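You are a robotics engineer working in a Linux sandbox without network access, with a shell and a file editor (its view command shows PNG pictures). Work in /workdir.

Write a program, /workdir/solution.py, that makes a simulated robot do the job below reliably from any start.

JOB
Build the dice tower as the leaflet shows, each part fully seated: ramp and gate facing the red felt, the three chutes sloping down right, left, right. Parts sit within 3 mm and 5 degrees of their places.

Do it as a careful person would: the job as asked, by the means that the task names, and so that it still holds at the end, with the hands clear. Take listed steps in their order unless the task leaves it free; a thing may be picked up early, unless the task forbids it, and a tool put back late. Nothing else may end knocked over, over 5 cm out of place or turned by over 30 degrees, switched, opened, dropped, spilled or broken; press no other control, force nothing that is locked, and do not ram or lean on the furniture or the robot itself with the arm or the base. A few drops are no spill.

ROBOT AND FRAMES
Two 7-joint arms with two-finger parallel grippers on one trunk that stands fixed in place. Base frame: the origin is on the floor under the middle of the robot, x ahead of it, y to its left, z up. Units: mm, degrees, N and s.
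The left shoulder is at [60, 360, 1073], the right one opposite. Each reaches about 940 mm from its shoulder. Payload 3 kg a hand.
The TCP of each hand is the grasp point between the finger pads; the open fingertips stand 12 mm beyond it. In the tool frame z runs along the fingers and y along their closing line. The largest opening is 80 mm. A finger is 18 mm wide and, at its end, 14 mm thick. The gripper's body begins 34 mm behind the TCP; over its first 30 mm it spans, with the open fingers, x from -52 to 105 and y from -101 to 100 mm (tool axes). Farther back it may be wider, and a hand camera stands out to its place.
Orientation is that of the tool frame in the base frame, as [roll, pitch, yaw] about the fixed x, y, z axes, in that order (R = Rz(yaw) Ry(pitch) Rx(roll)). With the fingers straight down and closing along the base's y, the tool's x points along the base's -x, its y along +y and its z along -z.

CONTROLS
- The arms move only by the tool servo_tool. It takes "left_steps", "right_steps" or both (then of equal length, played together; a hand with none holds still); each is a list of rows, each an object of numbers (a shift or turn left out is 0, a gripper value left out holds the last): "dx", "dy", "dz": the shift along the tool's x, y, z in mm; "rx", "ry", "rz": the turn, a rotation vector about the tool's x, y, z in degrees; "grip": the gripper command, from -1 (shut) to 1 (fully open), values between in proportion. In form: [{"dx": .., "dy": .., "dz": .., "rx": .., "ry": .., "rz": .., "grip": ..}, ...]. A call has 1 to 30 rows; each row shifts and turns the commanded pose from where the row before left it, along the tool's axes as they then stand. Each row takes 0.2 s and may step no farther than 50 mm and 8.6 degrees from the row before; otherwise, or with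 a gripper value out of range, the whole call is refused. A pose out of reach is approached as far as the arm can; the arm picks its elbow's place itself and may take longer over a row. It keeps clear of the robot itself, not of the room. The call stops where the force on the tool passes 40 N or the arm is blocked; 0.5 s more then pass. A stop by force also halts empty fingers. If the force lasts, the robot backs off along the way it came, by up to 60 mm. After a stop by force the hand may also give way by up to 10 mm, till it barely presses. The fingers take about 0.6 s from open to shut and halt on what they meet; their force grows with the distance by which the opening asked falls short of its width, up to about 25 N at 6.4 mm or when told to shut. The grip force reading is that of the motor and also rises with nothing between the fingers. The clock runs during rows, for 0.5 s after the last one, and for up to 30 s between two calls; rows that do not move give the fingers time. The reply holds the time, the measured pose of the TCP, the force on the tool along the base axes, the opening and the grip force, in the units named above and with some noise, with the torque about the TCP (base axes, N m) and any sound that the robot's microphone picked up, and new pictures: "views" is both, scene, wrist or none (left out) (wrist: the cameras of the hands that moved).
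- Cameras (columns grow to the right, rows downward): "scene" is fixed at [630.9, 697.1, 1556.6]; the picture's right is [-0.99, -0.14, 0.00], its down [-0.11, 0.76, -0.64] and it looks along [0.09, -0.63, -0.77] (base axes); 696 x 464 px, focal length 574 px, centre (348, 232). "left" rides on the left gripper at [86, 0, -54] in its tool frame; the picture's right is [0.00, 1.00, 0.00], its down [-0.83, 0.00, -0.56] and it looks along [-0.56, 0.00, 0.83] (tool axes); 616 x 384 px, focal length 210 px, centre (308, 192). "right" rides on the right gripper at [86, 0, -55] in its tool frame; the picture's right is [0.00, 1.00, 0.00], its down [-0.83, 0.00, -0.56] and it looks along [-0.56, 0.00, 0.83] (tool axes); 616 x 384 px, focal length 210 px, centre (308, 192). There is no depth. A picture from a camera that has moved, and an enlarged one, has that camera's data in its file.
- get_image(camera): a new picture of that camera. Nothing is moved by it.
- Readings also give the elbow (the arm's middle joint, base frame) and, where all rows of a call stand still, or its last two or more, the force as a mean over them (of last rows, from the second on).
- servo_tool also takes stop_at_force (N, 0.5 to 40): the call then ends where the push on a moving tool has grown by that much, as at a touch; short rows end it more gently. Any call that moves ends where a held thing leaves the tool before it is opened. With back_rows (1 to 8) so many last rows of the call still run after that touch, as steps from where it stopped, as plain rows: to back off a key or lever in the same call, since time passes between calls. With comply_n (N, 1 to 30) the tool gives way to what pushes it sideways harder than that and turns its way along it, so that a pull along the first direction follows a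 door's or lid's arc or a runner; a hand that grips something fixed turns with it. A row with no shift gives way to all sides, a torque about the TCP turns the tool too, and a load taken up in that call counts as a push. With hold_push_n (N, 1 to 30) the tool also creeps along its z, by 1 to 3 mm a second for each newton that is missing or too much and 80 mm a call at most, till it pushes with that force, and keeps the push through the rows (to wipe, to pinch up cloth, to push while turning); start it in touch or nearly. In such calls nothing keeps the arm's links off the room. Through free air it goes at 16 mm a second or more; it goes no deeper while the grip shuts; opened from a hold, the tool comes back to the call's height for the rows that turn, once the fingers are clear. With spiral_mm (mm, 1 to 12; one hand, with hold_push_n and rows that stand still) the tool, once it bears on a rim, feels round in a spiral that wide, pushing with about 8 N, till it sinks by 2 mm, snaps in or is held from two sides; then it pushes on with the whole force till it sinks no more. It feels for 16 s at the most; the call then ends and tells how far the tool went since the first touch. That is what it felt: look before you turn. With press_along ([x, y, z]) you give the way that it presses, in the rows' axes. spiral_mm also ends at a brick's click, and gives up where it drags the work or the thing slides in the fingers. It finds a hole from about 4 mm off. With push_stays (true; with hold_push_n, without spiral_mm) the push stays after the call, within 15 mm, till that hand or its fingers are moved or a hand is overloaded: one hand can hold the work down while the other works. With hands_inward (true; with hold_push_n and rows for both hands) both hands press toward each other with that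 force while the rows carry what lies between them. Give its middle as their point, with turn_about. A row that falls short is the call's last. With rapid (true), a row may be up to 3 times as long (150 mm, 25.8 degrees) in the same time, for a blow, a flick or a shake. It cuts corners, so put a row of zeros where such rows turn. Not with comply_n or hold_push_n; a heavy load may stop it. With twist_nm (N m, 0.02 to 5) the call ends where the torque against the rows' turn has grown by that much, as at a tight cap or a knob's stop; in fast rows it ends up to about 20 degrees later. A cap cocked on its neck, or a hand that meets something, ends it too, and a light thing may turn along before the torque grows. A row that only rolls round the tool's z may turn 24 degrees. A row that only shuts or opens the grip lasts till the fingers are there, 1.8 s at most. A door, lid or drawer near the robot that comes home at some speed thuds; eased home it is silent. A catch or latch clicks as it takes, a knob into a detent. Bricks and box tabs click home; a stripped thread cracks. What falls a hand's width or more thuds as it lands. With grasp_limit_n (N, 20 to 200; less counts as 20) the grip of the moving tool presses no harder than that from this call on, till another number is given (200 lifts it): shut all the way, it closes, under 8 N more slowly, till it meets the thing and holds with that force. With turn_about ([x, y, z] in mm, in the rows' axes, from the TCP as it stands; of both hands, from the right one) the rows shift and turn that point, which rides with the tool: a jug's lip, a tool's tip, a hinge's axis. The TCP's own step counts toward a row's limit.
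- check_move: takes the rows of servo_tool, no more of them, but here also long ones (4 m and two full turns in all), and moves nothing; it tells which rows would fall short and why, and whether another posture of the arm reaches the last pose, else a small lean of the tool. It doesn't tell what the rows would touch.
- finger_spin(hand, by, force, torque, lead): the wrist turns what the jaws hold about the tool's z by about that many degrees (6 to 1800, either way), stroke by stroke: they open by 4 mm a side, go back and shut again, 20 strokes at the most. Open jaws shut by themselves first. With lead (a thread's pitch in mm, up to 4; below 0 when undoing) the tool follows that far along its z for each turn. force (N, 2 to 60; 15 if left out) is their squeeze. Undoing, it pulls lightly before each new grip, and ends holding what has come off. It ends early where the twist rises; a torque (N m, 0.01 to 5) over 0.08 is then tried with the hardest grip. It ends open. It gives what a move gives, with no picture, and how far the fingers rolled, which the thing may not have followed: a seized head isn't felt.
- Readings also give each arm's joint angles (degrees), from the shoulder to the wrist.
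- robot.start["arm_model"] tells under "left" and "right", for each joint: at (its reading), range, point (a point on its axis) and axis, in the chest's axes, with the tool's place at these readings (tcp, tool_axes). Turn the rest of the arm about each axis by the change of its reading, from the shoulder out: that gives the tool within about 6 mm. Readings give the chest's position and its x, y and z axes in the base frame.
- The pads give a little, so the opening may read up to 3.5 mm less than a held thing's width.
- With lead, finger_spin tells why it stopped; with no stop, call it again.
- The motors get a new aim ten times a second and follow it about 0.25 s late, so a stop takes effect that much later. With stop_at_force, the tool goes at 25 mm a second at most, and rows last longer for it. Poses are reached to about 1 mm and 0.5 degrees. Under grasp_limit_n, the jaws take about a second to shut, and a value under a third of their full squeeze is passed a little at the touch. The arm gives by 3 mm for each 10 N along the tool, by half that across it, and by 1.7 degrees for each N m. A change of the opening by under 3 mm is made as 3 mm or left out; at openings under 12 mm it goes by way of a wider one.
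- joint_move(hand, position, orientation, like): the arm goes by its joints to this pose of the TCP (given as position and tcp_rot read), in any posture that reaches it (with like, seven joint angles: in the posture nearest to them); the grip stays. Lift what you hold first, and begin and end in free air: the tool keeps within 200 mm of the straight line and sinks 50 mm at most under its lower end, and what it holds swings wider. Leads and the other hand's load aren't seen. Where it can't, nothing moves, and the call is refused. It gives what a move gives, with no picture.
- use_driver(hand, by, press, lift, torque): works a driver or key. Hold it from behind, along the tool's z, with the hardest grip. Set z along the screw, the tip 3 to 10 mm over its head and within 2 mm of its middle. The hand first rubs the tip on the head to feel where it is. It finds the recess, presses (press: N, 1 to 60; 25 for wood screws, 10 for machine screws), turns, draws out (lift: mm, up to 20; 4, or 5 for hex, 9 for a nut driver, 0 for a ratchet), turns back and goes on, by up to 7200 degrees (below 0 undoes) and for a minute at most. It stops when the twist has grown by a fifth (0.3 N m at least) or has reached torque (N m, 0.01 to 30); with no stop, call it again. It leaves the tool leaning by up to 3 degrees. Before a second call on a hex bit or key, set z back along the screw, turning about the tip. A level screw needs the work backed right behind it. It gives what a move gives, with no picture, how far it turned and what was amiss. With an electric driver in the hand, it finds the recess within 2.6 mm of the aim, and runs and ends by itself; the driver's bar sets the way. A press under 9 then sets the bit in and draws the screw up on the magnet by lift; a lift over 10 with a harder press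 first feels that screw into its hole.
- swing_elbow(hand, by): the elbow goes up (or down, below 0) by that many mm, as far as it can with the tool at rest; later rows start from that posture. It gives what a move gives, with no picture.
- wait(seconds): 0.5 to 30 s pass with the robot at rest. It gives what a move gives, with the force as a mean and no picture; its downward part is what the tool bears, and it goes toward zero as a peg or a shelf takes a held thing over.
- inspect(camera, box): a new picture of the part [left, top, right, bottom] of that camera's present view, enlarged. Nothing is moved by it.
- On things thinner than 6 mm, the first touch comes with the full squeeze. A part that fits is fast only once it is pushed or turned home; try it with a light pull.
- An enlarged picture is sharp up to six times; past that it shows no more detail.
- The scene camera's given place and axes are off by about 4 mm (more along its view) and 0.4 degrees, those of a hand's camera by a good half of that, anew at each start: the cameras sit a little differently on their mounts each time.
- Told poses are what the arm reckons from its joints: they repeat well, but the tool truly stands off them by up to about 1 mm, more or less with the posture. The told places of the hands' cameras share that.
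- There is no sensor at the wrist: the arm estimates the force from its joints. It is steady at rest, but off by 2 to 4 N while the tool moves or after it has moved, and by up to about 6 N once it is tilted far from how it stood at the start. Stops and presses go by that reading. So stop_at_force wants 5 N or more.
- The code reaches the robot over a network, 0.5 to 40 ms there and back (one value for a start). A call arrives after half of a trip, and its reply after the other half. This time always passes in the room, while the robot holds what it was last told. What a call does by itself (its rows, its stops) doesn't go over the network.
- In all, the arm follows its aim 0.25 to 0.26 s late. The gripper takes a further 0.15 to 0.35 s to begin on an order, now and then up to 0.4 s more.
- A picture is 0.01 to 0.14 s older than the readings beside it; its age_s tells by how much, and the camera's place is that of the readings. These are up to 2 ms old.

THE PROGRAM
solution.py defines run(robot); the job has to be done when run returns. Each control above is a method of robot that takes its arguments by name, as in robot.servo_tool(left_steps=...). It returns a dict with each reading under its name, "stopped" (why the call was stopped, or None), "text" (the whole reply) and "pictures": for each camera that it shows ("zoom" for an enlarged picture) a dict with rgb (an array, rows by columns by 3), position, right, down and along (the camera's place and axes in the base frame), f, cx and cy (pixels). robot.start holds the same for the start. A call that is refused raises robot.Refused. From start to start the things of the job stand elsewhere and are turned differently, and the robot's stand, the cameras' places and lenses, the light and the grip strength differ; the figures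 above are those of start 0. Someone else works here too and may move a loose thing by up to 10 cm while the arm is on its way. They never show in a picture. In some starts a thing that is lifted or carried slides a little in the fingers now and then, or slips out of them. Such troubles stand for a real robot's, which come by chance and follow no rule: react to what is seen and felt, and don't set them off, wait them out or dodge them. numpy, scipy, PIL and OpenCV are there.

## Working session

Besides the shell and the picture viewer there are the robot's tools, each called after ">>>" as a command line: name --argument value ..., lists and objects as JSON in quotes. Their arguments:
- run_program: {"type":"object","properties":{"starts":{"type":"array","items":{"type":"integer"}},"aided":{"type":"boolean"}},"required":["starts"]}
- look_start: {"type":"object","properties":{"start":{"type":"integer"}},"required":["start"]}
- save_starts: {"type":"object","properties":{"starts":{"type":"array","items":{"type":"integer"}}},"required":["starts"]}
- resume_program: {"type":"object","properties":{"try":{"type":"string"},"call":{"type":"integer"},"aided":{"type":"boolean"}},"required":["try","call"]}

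Start 0 reads:
t: 0.0
left_position: [547.3, 313.0, 1052.5]
left_tcp_rot: [179.9, 0.0, -180.0]
left_force: [0.0, 0.0, 0.0]
left_moment: [0.0, 0.0, 0.0]
left_grip_width: 80.1
left_grasp_force: 0.1
left_joint angles: [1.7, -8.7, 3.7, 131.4, 0.6, 57.2, 5.1]
left_elbow: [92.9, 354.0, 1398.1]
right_position: [519.1, -210.4, 1027.0]
right_tcp_rot: [179.9, 0.0, -180.0]
right_force: [0.0, 0.0, 0.0]
right_moment: [0.0, 0.0, 0.0]
right_grip_width: 80.1
right_grasp_force: 0.1
right_joint angles: [12.5, -8.0, 5.5, 134.7, 1.1, 53.3, 17.2]
right_elbow: [94.9, -344.1, 1397.0]
chest position: [0.1, 0.2, 1072.9]
chest axes: [[1.0, 0.0, 0.0], [0.0, 1.0, 0.0], [0.0, 0.0, 1.0]]
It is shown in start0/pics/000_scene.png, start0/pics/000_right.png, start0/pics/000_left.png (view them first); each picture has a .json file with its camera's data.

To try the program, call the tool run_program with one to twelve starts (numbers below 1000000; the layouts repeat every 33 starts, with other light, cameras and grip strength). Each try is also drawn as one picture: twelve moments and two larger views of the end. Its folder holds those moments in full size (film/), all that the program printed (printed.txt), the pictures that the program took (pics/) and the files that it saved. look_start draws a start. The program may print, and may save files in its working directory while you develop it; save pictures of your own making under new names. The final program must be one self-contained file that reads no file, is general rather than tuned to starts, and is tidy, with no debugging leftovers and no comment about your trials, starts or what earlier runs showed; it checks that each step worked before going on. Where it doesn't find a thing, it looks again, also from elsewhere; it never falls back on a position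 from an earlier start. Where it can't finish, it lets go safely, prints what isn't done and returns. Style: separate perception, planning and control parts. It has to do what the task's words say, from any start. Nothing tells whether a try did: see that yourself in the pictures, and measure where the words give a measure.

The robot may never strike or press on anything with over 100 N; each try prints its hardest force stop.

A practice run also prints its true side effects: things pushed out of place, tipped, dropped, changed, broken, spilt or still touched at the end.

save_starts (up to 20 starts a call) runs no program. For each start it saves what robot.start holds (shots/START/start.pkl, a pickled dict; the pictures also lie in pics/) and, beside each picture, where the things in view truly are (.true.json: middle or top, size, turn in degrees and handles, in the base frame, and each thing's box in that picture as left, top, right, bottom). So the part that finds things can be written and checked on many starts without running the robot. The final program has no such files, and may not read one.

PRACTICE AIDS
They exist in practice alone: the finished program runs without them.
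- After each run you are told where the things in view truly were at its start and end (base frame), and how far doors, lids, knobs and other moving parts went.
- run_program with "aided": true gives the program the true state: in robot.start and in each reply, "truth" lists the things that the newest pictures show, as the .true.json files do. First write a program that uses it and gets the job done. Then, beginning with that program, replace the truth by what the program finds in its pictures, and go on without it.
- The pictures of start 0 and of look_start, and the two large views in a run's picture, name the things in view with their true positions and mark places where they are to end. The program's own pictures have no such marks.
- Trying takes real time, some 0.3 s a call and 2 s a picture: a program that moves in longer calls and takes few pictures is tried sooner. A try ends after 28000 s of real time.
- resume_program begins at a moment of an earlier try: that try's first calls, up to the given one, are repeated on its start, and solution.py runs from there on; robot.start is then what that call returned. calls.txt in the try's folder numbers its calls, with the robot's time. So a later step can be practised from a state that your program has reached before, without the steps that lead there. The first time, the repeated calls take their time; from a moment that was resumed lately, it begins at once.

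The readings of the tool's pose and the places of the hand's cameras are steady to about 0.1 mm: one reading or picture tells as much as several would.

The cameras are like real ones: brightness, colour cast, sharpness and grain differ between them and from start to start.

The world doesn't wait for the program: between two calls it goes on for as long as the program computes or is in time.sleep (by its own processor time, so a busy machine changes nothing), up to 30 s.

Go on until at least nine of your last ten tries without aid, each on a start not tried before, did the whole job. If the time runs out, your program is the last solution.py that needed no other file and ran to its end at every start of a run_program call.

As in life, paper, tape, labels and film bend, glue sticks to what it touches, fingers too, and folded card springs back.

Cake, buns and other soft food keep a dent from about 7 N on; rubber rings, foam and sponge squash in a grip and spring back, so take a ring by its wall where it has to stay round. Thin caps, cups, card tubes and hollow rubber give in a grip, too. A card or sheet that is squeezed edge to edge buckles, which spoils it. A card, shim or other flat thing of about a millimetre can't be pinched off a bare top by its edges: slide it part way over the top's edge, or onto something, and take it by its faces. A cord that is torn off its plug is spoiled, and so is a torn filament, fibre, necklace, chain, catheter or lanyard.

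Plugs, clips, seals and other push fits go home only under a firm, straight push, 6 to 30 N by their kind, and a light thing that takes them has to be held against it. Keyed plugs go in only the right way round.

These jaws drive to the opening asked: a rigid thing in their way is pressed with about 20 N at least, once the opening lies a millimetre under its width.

```bash
cd /workdir; ls -laR . | head -50; cat start0/pics/*.json; nproc; free -g; python3 -V
```

```text
.:
total 16
drwxr-xr-x  4 agent agent 4096 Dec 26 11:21 .
drwxr-xr-x 22 root  root  4096 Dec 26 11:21 ..
drwxr-xr-x  2 agent agent 4096 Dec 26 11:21 pics
drwxr-xr-x  3 agent agent 4096 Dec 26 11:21 start0

./pics:
total 8
drwxr-xr-x 2 agent agent 4096 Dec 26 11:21 .
drwxr-xr-x 4 agent agent 4096 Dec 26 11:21 ..

./start0:
total 12
drwxr-xr-x 3 agent agent 4096 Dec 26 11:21 .
drwxr-xr-x 4 agent agent 4096 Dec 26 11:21 ..
drwxr-xr-x 2 agent agent 4096 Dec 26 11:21 pics

./start0/pics:
total 1276
drwxr-xr-x 2 agent agent   4096 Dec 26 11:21 .
drwxr-xr-x 3 agent agent   4096 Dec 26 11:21 ..
-rw-r--r-- 1 agent agent    192 Jan  1  1970 000_left.json
-rw-r--r-- 1 agent agent 339307 Jan  1  1970 000_left.png
-rw-r--r-- 1 agent agent    195 Jan  1  1970 000_right.json
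-rw-r--r-- 1 agent agent 406738 Jan  1  1970 000_right.png
-rw-r--r-- 1 agent agent    196 Jan  1  1970 000_scene.json
-rw-r--r-- 1 agent agent 532577 Jan  1  1970 000_scene.png
{"position": [461.2, 314.1, 1106.8], "right": [-0.0002, 1.0, 0.0019], "down": [0.8262, -0.001, 0.5633], "along": [0.5633, 0.0017, -0.8262], "f": 210.0, "cx": 308.0, "cy": 192.0, "age_s": 0.04}{"position": [433.8, -210.7, 1082.1], "right": [-0.0002, 1.0, 0.0028], "down": [0.8267, -0.0014, 0.5628], "along": [0.5628, 0.0025, -0.8266], "f": 210.0, "cx": 308.0, "cy": 192.0, "age_s": 0.042}{"position": [630.9, 697.1, 1556.6], "right": [-0.9902, -0.1398, 0.0], "down": [-0.1079, 0.7641, -0.636], "along": [0.0889, -0.6298, -0.7716], "f": 573.8, "cx": 348.0, "cy": 232.0, "age_s": 0.055}2
               total        used        free      shared  buff/cache   available
Mem:               3           0           3           0           0           3
Swap:              0           0           0
Python 3.13.15
```

View /workdir/start0/pics/000_scene.png

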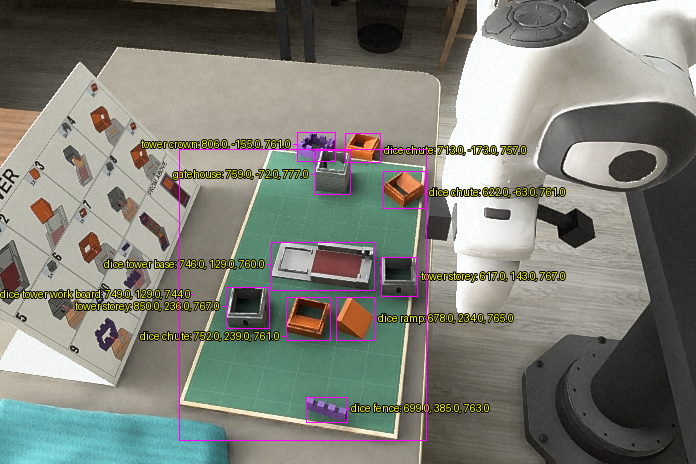

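View /workdir/start0/pics/000_right.png

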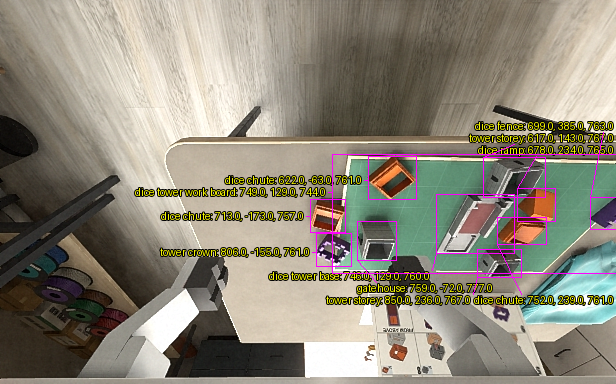

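View /workdir/start0/pics/000_left.png

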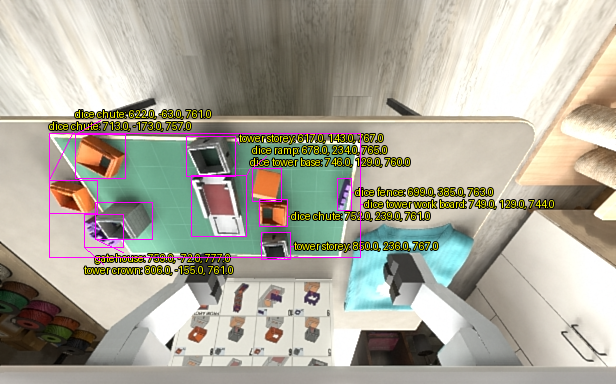

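>>> save_starts --starts '[0,1,2,3,4,5,6,7,8,9,10,11,12,13,14,15,16,17,18,19]'

```text
shots/0: start.pkl, pics/000_scene.true.json, pics/000_right.true.json, pics/000_left.true.json
shots/1: start.pkl, pics/000_scene.true.json, pics/000_right.true.json, pics/000_left.true.json
shots/2: start.pkl, pics/000_scene.true.json, pics/000_right.true.json, pics/000_left.true.json
shots/3: start.pkl, pics/000_scene.true.json, pics/000_right.true.json, pics/000_left.true.json
shots/4: start.pkl, pics/000_scene.true.json, pics/000_right.true.json, pics/000_left.true.json
shots/5: start.pkl, pics/000_scene.true.json, pics/000_right.true.json, pics/000_left.true.json
shots/6: start.pkl, pics/000_scene.true.json, pics/000_right.true.json, pics/000_left.true.json
shots/7: start.pkl, pics/000_scene.true.json, pics/000_right.true.json, pics/000_left.true.json
shots/8: start.pkl, pics/000_scene.true.json, pics/000_right.true.json, pics/000_left.true.json
shots/9: start.pkl, pics/000_scene.true.json, pics/000_right.true.json, pics/000_left.true.json
shots/10: start.pkl, pics/000_scene.true.json, pics/000_right.true.json, pics/000_left.true.json
shots/11: start.pkl, pics/000_scene.true.json, pics/000_right.true.json, pics/000_left.true.json
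shots/12: start.pkl, pics/000_scene.true.json, pics/000_right.true.json, pics/000_left.true.json
shots/13: start.pkl, pics/000_scene.true.json, pics/000_right.true.json, pics/000_left.true.json
shots/14: start.pkl, pics/000_scene.true.json, pics/000_right.true.json, pics/000_left.true.json
shots/15: start.pkl, pics/000_scene.true.json, pics/000_right.true.json, pics/000_left.true.json
shots/16: start.pkl, pics/000_scene.true.json, pics/000_right.true.json, pics/000_left.true.json
shots/17: start.pkl, pics/000_scene.true.json, pics/000_right.true.json, pics/000_left.true.json
shots/18: start.pkl, pics/000_scene.true.json, pics/000_right.true.json, pics/000_left.true.json
shots/19: start.pkl, pics/000_scene.true.json, pics/000_right.true.json, pics/000_left.true.json
```

>>> look_start --start 1

```text
t: 0.0
left_position: [588.8, 336.8, 987.1]
left_tcp_rot: [180.0, 0.0, 180.0]
left_force: [0.0, 0.0, 0.0]
left_moment: [0.0, 0.0, 0.0]
left_grip_width: 80.0
left_grasp_force: 0.1
left_joint angles: [2.7, 2.8, -0.2, 128.3, 0.0, 48.9, 2.5]
left_elbow: [157.9, 355.8, 1384.9]
right_position: [551.2, -119.0, 1053.5]
right_tcp_rot: [-180.0, 0.0, 180.0]
right_force: [0.0, 0.0, 0.0]
right_moment: [0.0, 0.0, 0.0]
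right_grip_width: 80.0
right_grasp_force: 0.0
right_joint angles: [22.1, 0.9, 4.1, 120.1, -0.1, 59.0, 26.2]
right_elbow: [139.0, -321.9, 1388.0]
chest position: [0.0, -0.0, 1073.0]
chest axes: [[1.0, 0.0, 0.0], [0.0, 1.0, 0.0], [0.0, 0.0, 1.0]]
pictures: runs/002_start1/pics/000_scene.png, runs/002_start1/pics/000_right.png, runs/002_start1/pics/000_left.png
```

```bash
cd /workdir; python3 -c "
import json,pickle
d=json.load(open('shots/0/pics/000_scene.true.json'))
print(json.dumps(d,indent=0)[:100])
for t in (d if isinstance(d,list) else d['things']): print(t)
s=pickle.load(open('shots/0/start.pkl','rb'))
for k,v in s.items():
    if k=='pictures':
        for c,p in v.items(): print(c,{a:(b if a!='rgb' else b.shape) for a,b in p.items()})
    else: print(k,v)
"; pip list 2>/dev/null; which gcc g++ cc
```

```text
{
"time_s": 0.0,
"things": [
{
"name": "dice tower base",
"centre": [
746.0,
129.0,
760.0
],
"size":
{'name': 'dice tower base', 'centre': [746.0, 129.0, 760.0], 'size': [74.0, 165.0, 22.0], 'yaw': -91.0, 'tilt': 0, 'foot_top_z': [749.0, 771.0], 'box': [271, 242, 374, 290]}
{'name': 'dice ramp', 'centre': [678.0, 234.0, 765.0], 'size': [45.0, 45.0, 32.0], 'yaw': -105.0, 'tilt': 0, 'foot_top_z': [749.0, 781.0], 'box': [336, 297, 374, 340]}
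{'name': 'gatehouse', 'centre': [759.0, -72.0, 777.0], 'size': [56.0, 56.0, 57.0], 'yaw': -2.0, 'tilt': 0, 'foot_top_z': [749.0, 806.0], 'box': [315, 150, 350, 194]}
{'name': 'dice chute', 'centre': [752.0, 239.0, 761.0], 'size': [56.0, 56.0, 24.0], 'yaw': -96.0, 'tilt': 0, 'foot_top_z': [749.0, 773.0], 'box': [286, 297, 330, 340]}
{'name': 'tower storey', 'centre': [850.0, 236.0, 767.0], 'size': [56.0, 56.0, 36.0], 'yaw': -84.0, 'tilt': 0, 'foot_top_z': [749.0, 785.0], 'box': [226, 287, 269, 328]}
{'name': 'dice chute', 'centre': [713.0, -173.0, 757.0], 'size': [56.0, 56.0, 24.0], 'yaw': -11.0, 'tilt': 9, 'foot_top_z': [740.0, 774.0], 'box': [345, 133, 380, 162]}
{'name': 'tower storey', 'centre': [617.0, 143.0, 767.0], 'size': [56.0, 56.0, 36.0], 'yaw': -83.0, 'tilt': 0, 'foot_top_z': [749.0, 785.0], 'box': [381, 257, 417, 296]}
{'name': 'dice chute', 'centre': [622.0, -63.0, 761.0], 'size': [56.0, 56.0, 24.0], 'yaw': 48.0, 'tilt': 0, 'foot_top_z': [749.0, 773.0], 'box': [383, 171, 425, 208]}
{'name': 'tower crown', 'centre': [806.0, -155.0, 761.0], 'size': [56.0, 56.0, 26.0], 'yaw': -113.0, 'tilt': 13, 'foot_top_z': [740.0, 781.0], 'box': [297, 132, 335, 161]}
{'name': 'dice fence', 'centre': [699.0, 385.0, 763.0], 'size': [58.0, 8.0, 29.0], 'yaw': -11.0, 'tilt': 0, 'foot_top_z': [749.0, 778.0], 'box': [306, 397, 347, 422]}
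{'name': 'dice tower work board', 'centre': [749.0, 129.0, 744.0], 'size': [550.0, 320.0, 9.0], 'yaw': -91.0, 'tilt': 0, 'foot_top_z': [740.0, 749.0], 'box': [179, 149, 426, 440]}
stopped None
text t: 0.0
left_position: [547.3, 313.0, 1052.5]
left_tcp_rot: [179.9, 0.0, -180.0]
left_force: [0.0, 0.0, 0.0]
left_moment: [0.0, 0.0, 0.0]
left_grip_width: 80.1
left_grasp_force: 0.1
left_joint angles: [1.7, -8.7, 3.7, 131.4, 0.6, 57.2, 5.1]
left_elbow: [92.9, 354.0, 1398.1]
right_position: [519.1, -210.4, 1027.0]
right_tcp_rot: [179.9, 0.0, -180.0]
right_force: [0.0, 0.0, 0.0]
right_moment: [0.0, 0.0, 0.0]
right_grip_width: 80.1
right_grasp_force: 0.1
right_joint angles: [12.5, -8.0, 5.5, 134.7, 1.1, 53.3, 17.2]
right_elbow: [94.9, -344.1, 1397.0]
chest position: [0.1, 0.2, 1072.9]
chest axes: [[1.0, 0.0, 0.0], [0.0, 1.0, 0.0], [0.0, 0.0, 1.0]]
t 0.0
left_position [547.3, 313.0, 1052.5]
left_tcp_rot [179.9, 0.0, -180.0]
left_force [0.0, 0.0, 0.0]
left_moment [0.0, 0.0, 0.0]
left_grip_width 80.1
left_grasp_force 0.1
left_joint angles [1.7, -8.7, 3.7, 131.4, 0.6, 57.2, 5.1]
left_elbow [92.9, 354.0, 1398.1]
right_position [519.1, -210.4, 1027.0]
right_tcp_rot [179.9, 0.0, -180.0]
right_force [0.0, 0.0, 0.0]
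right_moment [0.0, 0.0, 0.0]
right_grip_width 80.1
right_grasp_force 0.1
right_joint angles [12.5, -8.0, 5.5, 134.7, 1.1, 53.3, 17.2]
right_elbow [94.9, -344.1, 1397.0]
chest position [0.1, 0.2, 1072.9]
chest axes [[1.0, 0.0, 0.0], [0.0, 1.0, 0.0], [0.0, 0.0, 1.0]]
scene {'position': array([ 630.9,  697.1, 1556.6]), 'right': array([-0.9902, -0.1398,  0.    ]), 'down': array([-0.1079,  0.7641, -0.636 ]), 'along': array([ 0.0889, -0.6298, -0.7716]), 'f': 573.8, 'cx': 348.0, 'cy': 232.0, 'age_s': 0.055, 'rgb': (464, 696, 3)}
right {'position': array([ 433.8, -210.7, 1082.1]), 'right': array([-2.0e-04,  1.0e+00,  2.8e-03]), 'down': array([ 0.8267, -0.0014,  0.5628]), 'along': array([ 0.5628,  0.0025, -0.8266]), 'f': 210.0, 'cx': 308.0, 'cy': 192.0, 'age_s': 0.042, 'rgb': (384, 616, 3)}
left {'position': array([ 461.2,  314.1, 1106.8]), 'right': array([-2.0e-04,  1.0e+00,  1.9e-03]), 'down': array([ 0.8262, -0.001 ,  0.5633]), 'along': array([ 0.5633,  0.0017, -0.8262]), 'f': 210.0, 'cx': 308.0, 'cy': 192.0, 'age_s': 0.04, 'rgb': (384, 616, 3)}
arm_model {'left': {'at': [1.72, -8.71, 3.69, 131.44, 0.6, 57.23, 5.05], 'range': [[-164.0, 164.0], [-99.0, 99.0], [-164.0, 164.0], [6.0, 174.0], [-164.0, 164.0], [-33.0, 179.0], [-209.0, 119.0]], 'point': [[60.0, 360.0, 0.0], [60.0, 360.0, 0.0], [12.2, 361.4, 312.4], [93.3, 353.7, 324.8], [459.5, 320.7, 186.5], [459.5, 320.7, 186.5], [547.2, 313.0, 79.6]], 'axis': [[0.0, 0.0, -1.0], [0.03, 0.9996, 0.0], [0.1514, -0.0045, -0.9885], [0.0935, 0.9956, 0.0097], [-0.8379, 0.0734, 0.5408], [0.0879, 0.9961, 0.001], [-0.0006, -0.0009, 1.0]], 'slides': [False, False, False, False, False, False, False], 'tcp': [547.2, 313.1, -20.4], 'tool_axes': [[-1.0, -0.0002, -0.0006], [-0.0002, 1.0, 0.0009], [0.0006, 0.0009, -1.0]]}, 'right': {'at': [12.46,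 -8.04, 5.46, 134.73, 1.09, 53.25, 17.21], 'range': [[-164.0, 164.0], [-99.0, 99.0], [-164.0, 164.0], [6.0, 174.0], [-164.0, 164.0], [-33.0, 179.0], [-209.0, 119.0]], 'point': [[60.0, -360.0, 0.0], [60.0, -360.0, 0.0], [16.9, -369.5, 312.9], [94.6, -344.3, 324.4], [435.1, -236.8, 160.9], [435.1, -236.8, 160.9], [519.2, -210.6, 53.9]], 'axis': [[0.0, 0.0, 1.0], [-0.2158, 0.9764, 0.0], [-0.1365, -0.0302, 0.9902], [-0.3067, 0.9517, -0.0133], [0.7653, 0.2383, -0.598], [-0.2959, 0.9552, 0.002], [-0.0003, 0.002, -1.0]], 'slides': [False, False, False, False, False, False, False], 'tcp': [519.1, -210.4, -46.1], 'tool_axes': [[-1.0, 0.0, 0.0003], [0.0, 1.0, 0.002], [-0.0003, 0.002, -1.0]]}}which: no gcc in (/usr/local/sbin:/usr/local/bin:/usr/sbin:/usr/bin:/sbin:/bin)
which: no g++ in (/usr/local/sbin:/usr/local/bin:/usr/sbin:/usr/bin:/sbin:/bin)
which: no cc in (/usr/local/sbin:/usr/local/bin:/usr/sbin:/usr/bin:/sbin:/bin)
```

View /workdir/runs/002_start1/pics/000_scene.png

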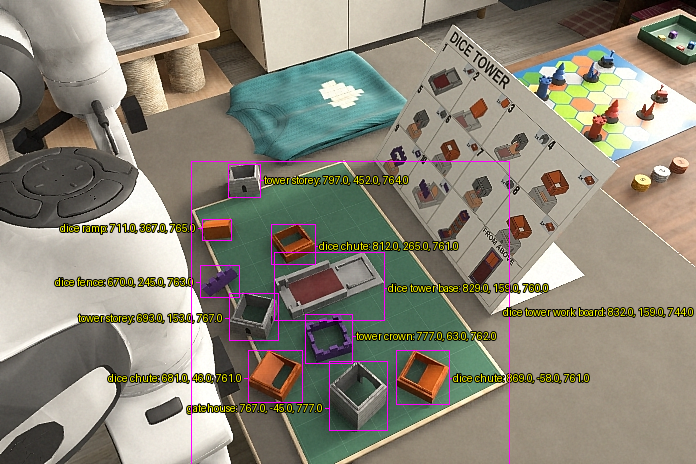

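>>> save_starts --starts '[20,21,22,23,24,25,26,27,28,29,30,31,32]'

```text
shots/20: start.pkl, pics/000_scene.true.json, pics/000_right.true.json, pics/000_left.true.json
shots/21: start.pkl, pics/000_scene.true.json, pics/000_right.true.json, pics/000_left.true.json
shots/22: start.pkl, pics/000_scene.true.json, pics/000_right.true.json, pics/000_left.true.json
shots/23: start.pkl, pics/000_scene.true.json, pics/000_right.true.json, pics/000_left.true.json
shots/24: start.pkl, pics/000_scene.true.json, pics/000_right.true.json, pics/000_left.true.json
shots/25: start.pkl, pics/000_scene.true.json, pics/000_right.true.json, pics/000_left.true.json
shots/26: start.pkl, pics/000_scene.true.json, pics/000_right.true.json, pics/000_left.true.json
shots/27: start.pkl, pics/000_scene.true.json, pics/000_right.true.json, pics/000_left.true.json
shots/28: start.pkl, pics/000_scene.true.json, pics/000_right.true.json, pics/000_left.true.json
shots/29: start.pkl, pics/000_scene.true.json, pics/000_right.true.json, pics/000_left.true.json
shots/30: start.pkl, pics/000_scene.true.json, pics/000_right.true.json, pics/000_left.true.json
shots/31: start.pkl, pics/000_scene.true.json, pics/000_right.true.json, pics/000_left.true.json
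shots/32: start.pkl, pics/000_scene.true.json, pics/000_right.true.json, pics/000_left.true.json
```

```bash
cd /workdir; python3 -c "
import numpy, scipy, cv2, PIL; print(numpy.__version__, scipy.__version__, cv2.__version__, PIL.__version__)
"; python3 -c "import numba" ; python3 -c "import torch"; python3 -c "import matplotlib";  python3 -c "import sklearn"; ls shots/0/pics
mkdir -p tmp; cat > tmp/mont.py <<'E'
import pickle,numpy as np,cv2
for k,rng in enumerate([range(0,9),range(9,18),range(18,27)]):
    ims=[]
    for i in rng:
        try: s=pickle.load(open(f'shots/{i}/start.pkl','rb'))
        except: continue
        im=s['pictures']['scene']['rgb'].copy()
        cv2.putText(im,str(i),(5,25),0,1,(255,0,0),2)
        ims.append(im)
    while len(ims)<9: ims.append(ims[0]*0)
    M=np.vstack([np.hstack(ims[j*3:j*3+3]) for j in range(3)])
    cv2.imwrite(f'tmp/m{k}.png',M[...,::-1])
E
python3 tmp/mont.py
```

```text
2.3.5 1.16.1 4.12.0 12.3.0
000_left.json
000_left.png
000_left.true.json
000_right.json
000_right.png
000_right.true.json
000_scene.json
000_scene.png
000_scene.true.jsonTraceback (most recent call last):
  File "<string>", line 1, in <module>
    import numba
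ModuleNotFoundError: No module named 'numba'
Traceback (most recent call last):
  File "<string>", line 1, in <module>
    import torch
ModuleNotFoundError: No module named 'torch'
Traceback (most recent call last):
  File "<string>", line 1, in <module>
    import matplotlib
ModuleNotFoundError: No module named 'matplotlib'
Traceback (most recent call last):
  File "<string>", line 1, in <module>
    import sklearn
ModuleNotFoundError: No module named 'sklearn'
```

View /workdir/tmp/m0.png

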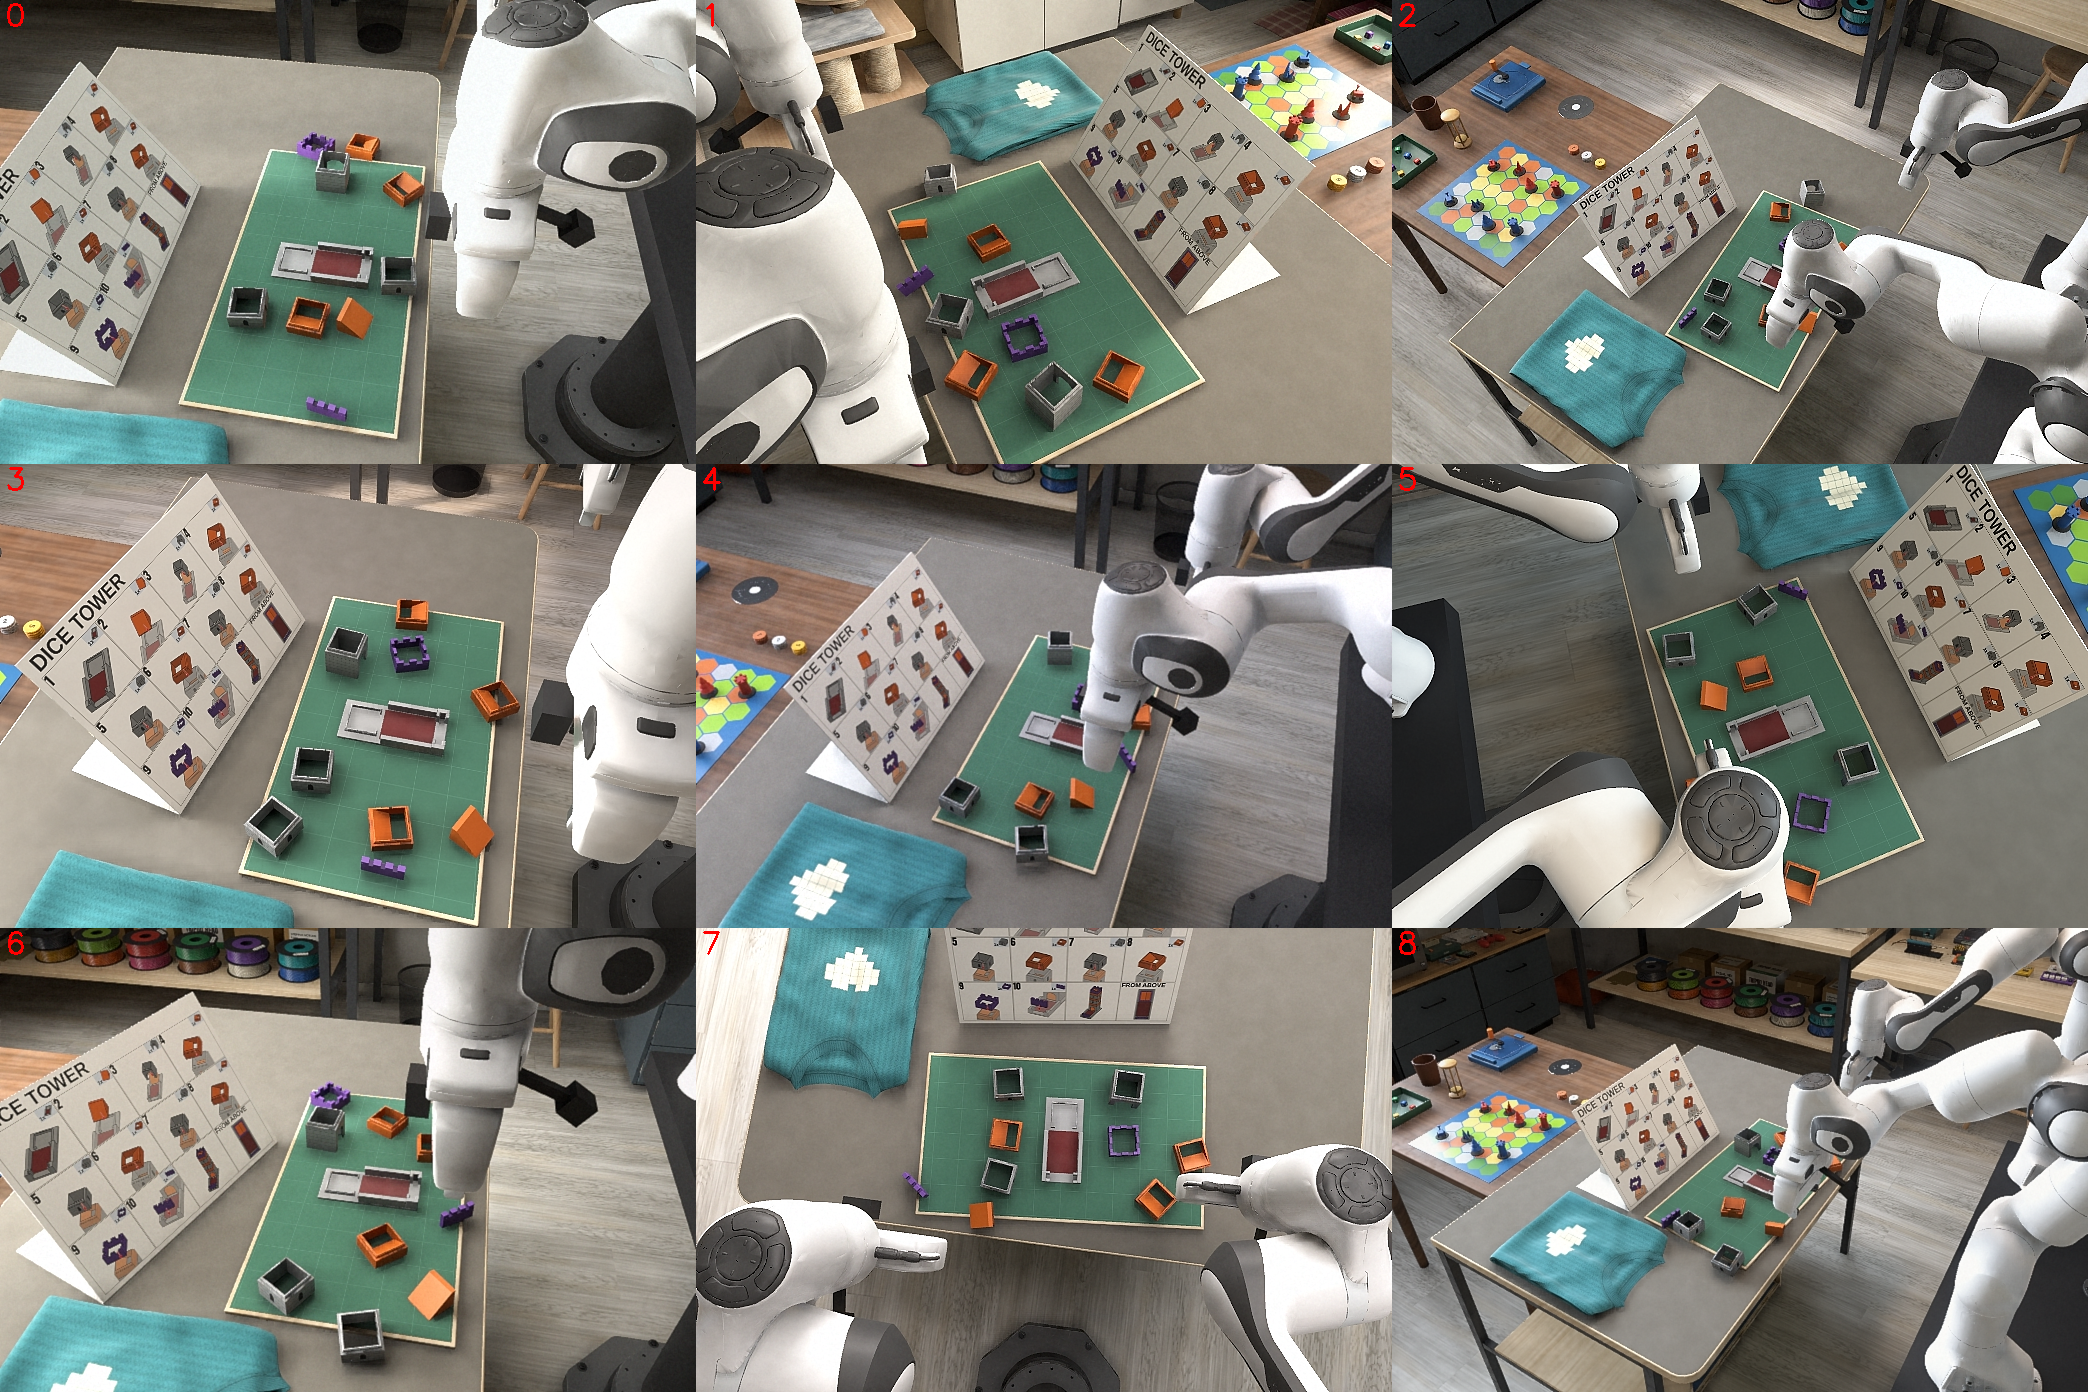

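```bash
cd /workdir; python3 -c "
import json,pickle
for i in range(33):
    T={}
    for c in ['scene','left','right']:
        d=json.load(open(f'shots/{i}/pics/000_{c}.true.json'))
        for t in d['things']: T[(t['name'],tuple(t['centre']))]=t
    s=pickle.load(open(f'shots/{i}/start.pkl','rb'))
    b=[t for t in T.values() if t['name']=='dice tower base'][0]
    w=[t for t in T.values() if 'board' in t['name']][0]
    xs=[t['centre'][0] for t in T.values()];ys=[t['centre'][1] for t in T.values()]
    print(i,len(T),'base',b['centre'],b['yaw'],'board',w['yaw'],w['foot_top_z'],'x',min(xs),max(xs),'y',min(ys),max(ys),'tilt',[(t['name'][-5:],t['tilt']) for t in T.values() if t['tilt']>0],'cam',s['pictures']['scene']['position'].round(), s['left_position'][2],s['chest position'][2])
print(set((t['name'],tuple(t['size'])) for i in range(33) for t in json.load(open(f'shots/{i}/pics/000_scene.true.json'))['things']))
"
```

```text
0 11 base [746.0, 129.0, 760.0] -91.0 board -91.0 [740.0, 749.0] x 617.0 850.0 y -173.0 385.0 tilt [('chute', 9), ('crown', 13)] cam [ 631.  697. 1557.] 1052.5 1072.9
1 11 base [829.0, 159.0, 760.0] -92.0 board -92.0 [740.0, 749.0] x 670.0 869.0 y -58.0 452.0 tilt [('torey', 11), ('fence', 19)] cam [ 572. -369. 1526.] 987.1 1073.0
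2 11 base [729.0, 79.0, 760.0] -85.0 board -85.0 [740.0, 749.0] x 586.0 839.0 y -230.0 303.0 tilt [('house', 7)] cam [ 298.  913. 2175.] 1059.1 1072.9
3 11 base [715.0, 72.0, 760.0] -89.0 board -89.0 [740.0, 749.0] x 565.0 841.0 y -172.0 304.0 tilt [] cam [ 658.  600. 1518.] 1093.7 1073.0
4 11 base [717.0, 56.0, 760.0] -91.0 board -91.0 [740.0, 749.0] x 573.0 846.0 y -166.0 322.0 tilt [] cam [ 475.  858. 1778.] 1060.6 1073.0
5 11 base [716.0, 58.0, 760.0] -84.0 board -84.0 [740.0, 749.0] x 562.0 827.0 y -206.0 312.0 tilt [('chute', 16)] cam [ 572. -192. 1746.] 1025.8 1073.0Traceback (most recent call last):
  File "<string>", line 10, in <module>
    w=[t for t in T.values() if 'board' in t['name']][0]
      ~~~~~~~~~~~~~~~~~~~~~~~~~~~~~~~~~~~~~~~~~~~~~~~^^^
IndexError: list index out of range
```

```bash
cd /workdir; cat > tmp/truth.py <<'E'
import json,pickle
def truth(i):
    T={}
    for c in ['scene','left','right']:
        d=json.load(open(f'/workdir/shots/{i}/pics/000_{c}.true.json'))
        for t in d['things']: T[(t['name'],tuple(t['centre']))]=t
    return list(T.values())
def start(i): return pickle.load(open(f'/workdir/shots/{i}/start.pkl','rb'))
E
cd tmp; python3 -c "
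from truth import *
import numpy as np
for i in range(33):
    T=truth(i);s=start(i)
    b=[t for t in T if t['name']=='dice tower base'][0]
    xs=[t['centre'][0] for t in T];ys=[t['centre'][1] for t in T]
    print(i,len(T),'base',b['centre'],b['yaw'],'x',min(xs),max(xs),'y',min(ys),max(ys),'tilt',[(t['name'][-5:],t['tilt']) for t in T if t['tilt']>0],'cam',s['pictures']['scene']['position'].round(), s['left_position'][2],s['chest position'][2], s['pictures']['left']['f'], s['pictures']['right']['f'])
print(set((t['name'],tuple(t['size'])) for i in range(33) for t in truth(i)))
for i in range(33):
    T=[t for t in truth(i) if 'board' not in t['name'] and 'base' not in t['name']]
    P=np.array([t['centre'][:2] for t in T]); D=np.linalg.norm(P[:,None]-P[None],axis=2)+np.eye(len(P))*1e3
    a,b=np.unravel_index(D.argmin(),D.shape)
    print(i,round(D.min()),T[a]['name'],T[b]['name'], [(t['name'][-5:],int(t['yaw'])) for t in T])
"
```

```text
0 11 base [746.0, 129.0, 760.0] -91.0 x 617.0 850.0 y -173.0 385.0 tilt [('chute', 9), ('crown', 13)] cam [ 631.  697. 1557.] 1052.5 1072.9 210.0 210.0
1 11 base [829.0, 159.0, 760.0] -92.0 x 670.0 869.0 y -58.0 452.0 tilt [('torey', 11), ('fence', 19)] cam [ 572. -369. 1526.] 987.1 1073.0 210.0 210.0
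2 11 base [729.0, 79.0, 760.0] -85.0 x 586.0 839.0 y -230.0 303.0 tilt [('house', 7)] cam [ 298.  913. 2175.] 1059.1 1072.9 210.0 210.0
3 11 base [715.0, 72.0, 760.0] -89.0 x 565.0 841.0 y -172.0 304.0 tilt [] cam [ 658.  600. 1518.] 1093.7 1073.0 210.0 210.0
4 11 base [717.0, 56.0, 760.0] -91.0 x 573.0 846.0 y -166.0 322.0 tilt [] cam [ 475.  858. 1778.] 1060.6 1073.0 210.0 210.0
5 11 base [716.0, 58.0, 760.0] -84.0 x 562.0 827.0 y -206.0 312.0 tilt [('chute', 16)] cam [ 572. -192. 1746.] 1025.8 1073.0 210.0 210.0
6 10 base [708.0, 75.0, 760.0] -90.0 x 562.0 826.0 y -158.0 364.0 tilt [('torey', 11)] cam [ 602.  825. 1460.] 1092.6 1073.0 210.0 210.0
7 11 base [715.0, 61.0, 760.0] -86.0 x 551.0 824.0 y -186.0 326.0 tilt [] cam [ 558.   68. 1726.] 1077.4 1073.3 210.0 210.0
8 11 base [711.0, 82.0, 760.0] -93.0 x 568.0 814.0 y -132.0 372.0 tilt [('torey', 15)] cam [  49. 1245. 1873.] 1004.4 1072.9 210.0 210.0
9 11 base [710.0, 94.0, 760.0] -89.0 x 549.0 846.0 y -179.0 320.0 tilt [('chute', 14)] cam [ 100. -693. 1530.] 1000.7 1073.0 210.0 210.0
10 11 base [701.0, 59.0, 760.0] -88.0 x 544.0 835.0 y -194.0 274.0 tilt [] cam [ 530. -841. 1650.] 1047.9 1073.1 210.0 210.0
11 11 base [747.0, 111.0, 760.0] -91.0 x 604.0 849.0 y -127.0 403.0 tilt [('torey', 10)] cam [ 547.  872. 1396.] 1055.8 1073.1 210.0 210.0
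12 11 base [719.0, 66.0, 760.0] -86.0 x 575.0 879.0 y -161.0 323.0 tilt [] cam [ 472.  688. 1362.] 998.3 1073.1 210.0 210.0
13 11 base [702.0, 66.0, 760.0] -92.0 x 570.0 825.0 y -179.0 313.0 tilt [] cam [ 695. -456. 1544.] 1021.7 1073.1 210.0 210.0
14 11 base [712.0, 80.0, 760.0] -90.0 x 562.0 813.0 y -196.0 333.0 tilt [] cam [ 453.  713. 1352.] 1023.4 1073.1 210.0 210.0
15 11 base [715.0, 56.0, 760.0] -85.0 x 555.0 839.0 y -178.0 287.0 tilt [('chute', 11)] cam [ 238. 1429. 1713.] 1083.6 1073.0 210.0 210.0
16 11 base [723.0, 85.0, 760.0] -92.0 x 577.0 823.0 y -215.0 352.0 tilt [('crown', 8)] cam [ 451.  590. 1574.] 1084.3 1073.0 210.0 210.0
17 11 base [718.0, 62.0, 760.0] -91.0 x 571.0 848.0 y -150.0 311.0 tilt [] cam [ 520.   96. 1700.] 1020.2 1073.0 210.0 210.0
18 11 base [712.0, 80.0, 760.0] -90.0 x 546.0 813.0 y -212.0 316.0 tilt [(' ramp', 14), ('chute', 12)] cam [ 255. -908. 1528.] 1049.1 1072.9 210.0 210.0
19 11 base [732.0, 71.0, 760.0] -89.0 x 572.0 835.0 y -183.0 318.0 tilt [] cam [ 259. 1026. 2174.] 1005.3 1072.9 210.0 210.0
20 11 base [723.0, 71.0, 760.0] -90.0 x 564.0 841.0 y -181.0 340.0 tilt [('chute', 14)] cam [ 316.  963. 1668.] 1003.2 1072.9 210.0 210.0
21 11 base [721.0, 79.0, 760.0] -85.0 x 542.0 871.0 y -137.0 299.0 tilt [(' ramp', 15), ('torey', 14)] cam [ 618.  655. 1562.] 1021.1 1073.0 210.0 210.0
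22 11 base [712.0, 80.0, 760.0] -90.0 x 567.0 842.0 y -215.0 340.0 tilt [('house', 10)] cam [ 651. -483. 1579.] 989.2 1072.9 210.0 210.0
23 10 base [726.0, 66.0, 760.0] -89.0 x 544.0 825.0 y -204.0 306.0 tilt [('fence', 98)] cam [ 309.  791. 1760.] 1073.2 1073.0 210.0 210.0
24 11 base [739.0, 81.0, 760.0] -91.0 x 570.0 848.0 y -174.0 325.0 tilt [(' ramp', 13)] cam [ 409. 1012. 1609.] 1053.3 1073.0 210.0 210.0
25 11 base [762.0, 80.0, 760.0] -90.0 x 577.0 887.0 y -182.0 318.0 tilt [(' ramp', 15), ('fence', 99)] cam [ 630.  632. 1512.] 991.8 1073.0 210.0 210.0
26 11 base [712.0, 130.0, 760.0] -90.0 x 542.0 843.0 y -123.0 361.0 tilt [('fence', 14)] cam [ 399. -582. 1349.] 1037.8 1073.0 210.0 210.0
27 11 base [709.0, 91.0, 760.0] -93.0 x 546.0 874.0 y -142.0 363.0 tilt [(' ramp', 13)] cam [ 530.   36. 1760.] 1011.5 1072.9 210.0 210.0
28 11 base [697.0, 78.0, 760.0] -89.0 x 576.0 795.0 y -167.0 304.0 tilt [] cam [ 569.  686. 1446.] 1034.6 1073.0 210.0 210.0
29 11 base [675.0, 73.0, 760.0] -87.0 x 567.0 858.0 y -212.0 364.0 tilt [('torey', 16), ('crown', 11)] cam [ 500. -508. 1482.] 1052.5 1073.0 210.0 210.0
30 10 base [716.0, 141.0, 760.0] -89.0 x 548.0 818.0 y -219.0 336.0 tilt [('torey', 16)] cam [ 489.  795. 1390.] 1078.7 1073.0 210.0 210.0
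31 11 base [609.0, 58.0, 760.0] 96.0 x 561.0 842.0 y -203.0 317.0 tilt [] cam [ 273.  781. 1059.] 1047.1 1072.9 210.0 210.0
32 11 base [731.0, 72.0, 760.0] -88.0 x 644.0 859.0 y -233.0 336.0 tilt [('house', 8)] cam [ 763.  787. 1433.] 1087.3 1072.9 210.0 210.0
{('dice fence', (58.0, 8.0, 29.0)), ('gatehouse', (56.0, 56.0, 57.0)), ('dice tower base', (74.0, 165.0, 22.0)), ('tower crown', (56.0, 56.0, 26.0)), ('tower storey', (56.0, 56.0, 36.0)), ('dice tower work board', (550.0, 320.0, 9.0)), ('dice ramp', (45.0, 45.0, 32.0)), ('dice chute', (56.0, 56.0, 24.0))}
0 74 dice ramp dice chute [(' ramp', -105), ('house', -2), ('chute', -96), ('torey', -84), ('chute', -11), ('torey', -83), ('chute', 48), ('crown', -113), ('fence', -11)]
1 95 tower storey dice fence [(' ramp', 159), ('house', 106), ('chute', 94), ('torey', -43), ('chute', 121), ('torey', -21), ('chute', -55), ('crown', -9), ('fence', -176)]
2 78 tower storey dice fence [(' ramp', -168), ('house', 42), ('chute', 18), ('torey', -78), ('chute', -153), ('torey', -90), ('chute', 166), ('crown', 87), ('fence', -96)]
3 60 dice chute dice fence [(' ramp', -117), ('house', -95), ('chute', -162), ('torey', -82), ('chute', 8), ('torey', -115), ('chute', -144), ('crown', 112), ('fence', 179)]
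4 83 dice chute tower crown [(' ramp', -74), ('house', -72), ('chute', 172), ('torey', -8), ('chute', 73), ('torey', 113), ('chute', 15), ('crown', 93), ('fence', 133)]
5 78 tower storey dice fence [(' ramp', 71), ('house', -90), ('chute', -89), ('torey', 171), ('chute', 56), ('torey', 111), ('chute', -6), ('crown', 152), ('fence', 141)]
6 109 dice chute dice chute [(' ramp', 137), ('house', -96), ('chute', -50), ('torey', -73), ('chute', -118), ('torey', 59), ('chute', 6), ('crown', -30), ('fence', -142)]
7 80 dice chute tower storey [(' ramp', -168), ('house', -92), ('chute', -91), ('torey', -79), ('chute', 22), ('torey', -8), ('chute', -37), ('crown', -81), ('fence', 52)]
8 55 tower storey dice fence [(' ramp', 18), ('house', -99), ('chute', 112), ('torey', 80), ('chute', -129), ('torey', 88), ('chute', 50), ('crown', -88), ('fence', 79)]
9 61 dice ramp dice fence [(' ramp', 178), ('house', 118), ('chute', -94), ('torey', -82), ('chute', 27), ('torey', 20), ('chute', 21), ('crown', 2), ('fence', -76)]
10 81 dice ramp dice fence [(' ramp', 172), ('house', -141), ('chute', -93), ('torey', -81), ('chute', 106), ('torey', -139), ('chute', -113), ('crown', 164), ('fence', -67)]
11 111 dice chute tower storey [(' ramp', -165), ('house', -97), ('chute', 66), ('torey', -84), ('chute', -32), ('torey', -49), ('chute', 31), ('crown', 87), ('fence', 81)]
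12 98 tower storey tower storey [(' ramp', 169), ('house', 93), ('chute', 3), ('torey', 103), ('chute', -48), ('torey', 26), ('chute', -14), ('crown', -81), ('fence', -73)]
13 97 dice chute tower crown [(' ramp', -101), ('house', 19), ('chute', -94), ('torey', -85), ('chute', 144), ('torey', -10), ('chute', 4), ('crown', 6), ('fence', -61)]
14 98 dice chute tower storey [(' ramp', -20), ('house', -141), ('chute', -95), ('torey', -83), ('chute', -67), ('torey', -73), ('chute', 165), ('crown', 83), ('fence', -54)]
15 83 dice ramp dice chute [(' ramp', 43), ('house', 67), ('chute', -92), ('torey', 144), ('chute', -173), ('torey', 54), ('chute', 142), ('crown', 148), ('fence', 147)]
16 90 dice ramp tower storey [(' ramp', 152), ('house', -174), ('chute', 173), ('torey', -151), ('chute', -88), ('torey', 53), ('chute', -126), ('crown', 131), ('fence', 52)]
17 72 dice chute dice fence [(' ramp', -85), ('house', 70), ('chute', -108), ('torey', -84), ('chute', -8), ('torey', -6), ('chute', 25), ('crown', -8), ('fence', -29)]
18 86 dice chute tower crown [(' ramp', 55), ('house', -96), ('chute', -95), ('torey', -83), ('chute', -179), ('torey', -100), ('chute', 163), ('crown', -84), ('fence', -20)]
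19 94 tower storey dice chute [(' ramp', -96), ('house', -95), ('chute', -26), ('torey', 97), ('chute', 174), ('torey', 116), ('chute', -76), ('crown', -3), ('fence', -20)]
20 63 tower storey dice fence [(' ramp', -152), ('house', 108), ('chute', -52), ('torey', -115), ('chute', 113), ('torey', -124), ('chute', 37), ('crown', 18), ('fence', 173)]
21 92 dice chute dice fence [(' ramp', -16), ('house', -43), ('chute', -90), ('torey', -168), ('chute', 146), ('torey', 73), ('chute', -175), ('crown', -80), ('fence', -123)]
22 82 tower storey dice fence [(' ramp', 9), ('house', -24), ('chute', -179), ('torey', -10), ('chute', -86), ('torey', 115), ('chute', -34), ('crown', 22), ('fence', -26)]
23 77 dice chute tower storey [(' ramp', 176), ('house', -98), ('chute', -94), ('torey', -173), ('chute', 3), ('torey', 39), ('chute', 27), ('crown', 101), ('fence', 55)]
24 89 dice chute dice fence [(' ramp', 49), ('house', -97), ('chute', -179), ('torey', 127), ('chute', -177), ('torey', 154), ('chute', -177), ('crown', -5), ('fence', 22)]
25 91 dice chute tower crown [(' ramp', 75), ('house', 70), ('chute', 80), ('torey', 6), ('chute', -177), ('torey', -36), ('chute', -24), ('crown', -85), ('fence', -126)]
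26 87 dice chute tower crown [(' ramp', -27), ('house', -107), ('chute', 142), ('torey', -65), ('chute', -83), ('torey', -57), ('chute', -77), ('crown', -85), ('fence', -177)]
27 93 dice chute tower crown [(' ramp', -24), ('house', -156), ('chute', -58), ('torey', -169), ('chute', 17), ('torey', -123), ('chute', 4), ('crown', -88), ('fence', 137)]
28 74 dice ramp dice fence [(' ramp', 56), ('house', -78), ('chute', -94), ('torey', -82), ('chute', 128), ('torey', 170), ('chute', -166), ('crown', -84), ('fence', -39)]
29 86 dice ramp dice chute [(' ramp', -79), ('house', 100), ('chute', -52), ('torey', -83), ('chute', -96), ('torey', -4), ('chute', -76), ('crown', -101), ('fence', -131)]
30 93 dice chute tower storey [(' ramp', 161), ('house', -95), ('chute', -94), ('torey', 161), ('chute', 61), ('torey', -84), ('chute', 76), ('crown', 58), ('fence', -64)]
31 98 gatehouse tower crown [(' ramp', -21), ('house', -93), ('chute', -52), ('torey', -80), ('chute', -160), ('torey', -5), ('chute', 21), ('crown', -82), ('fence', 101)]
32 82 tower storey dice fence [(' ramp', 135), ('house', 65), ('chute', -93), ('torey', -81), ('chute', -84), ('torey', 25), ('chute', 43), ('crown', -83), ('fence', -38)]
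```

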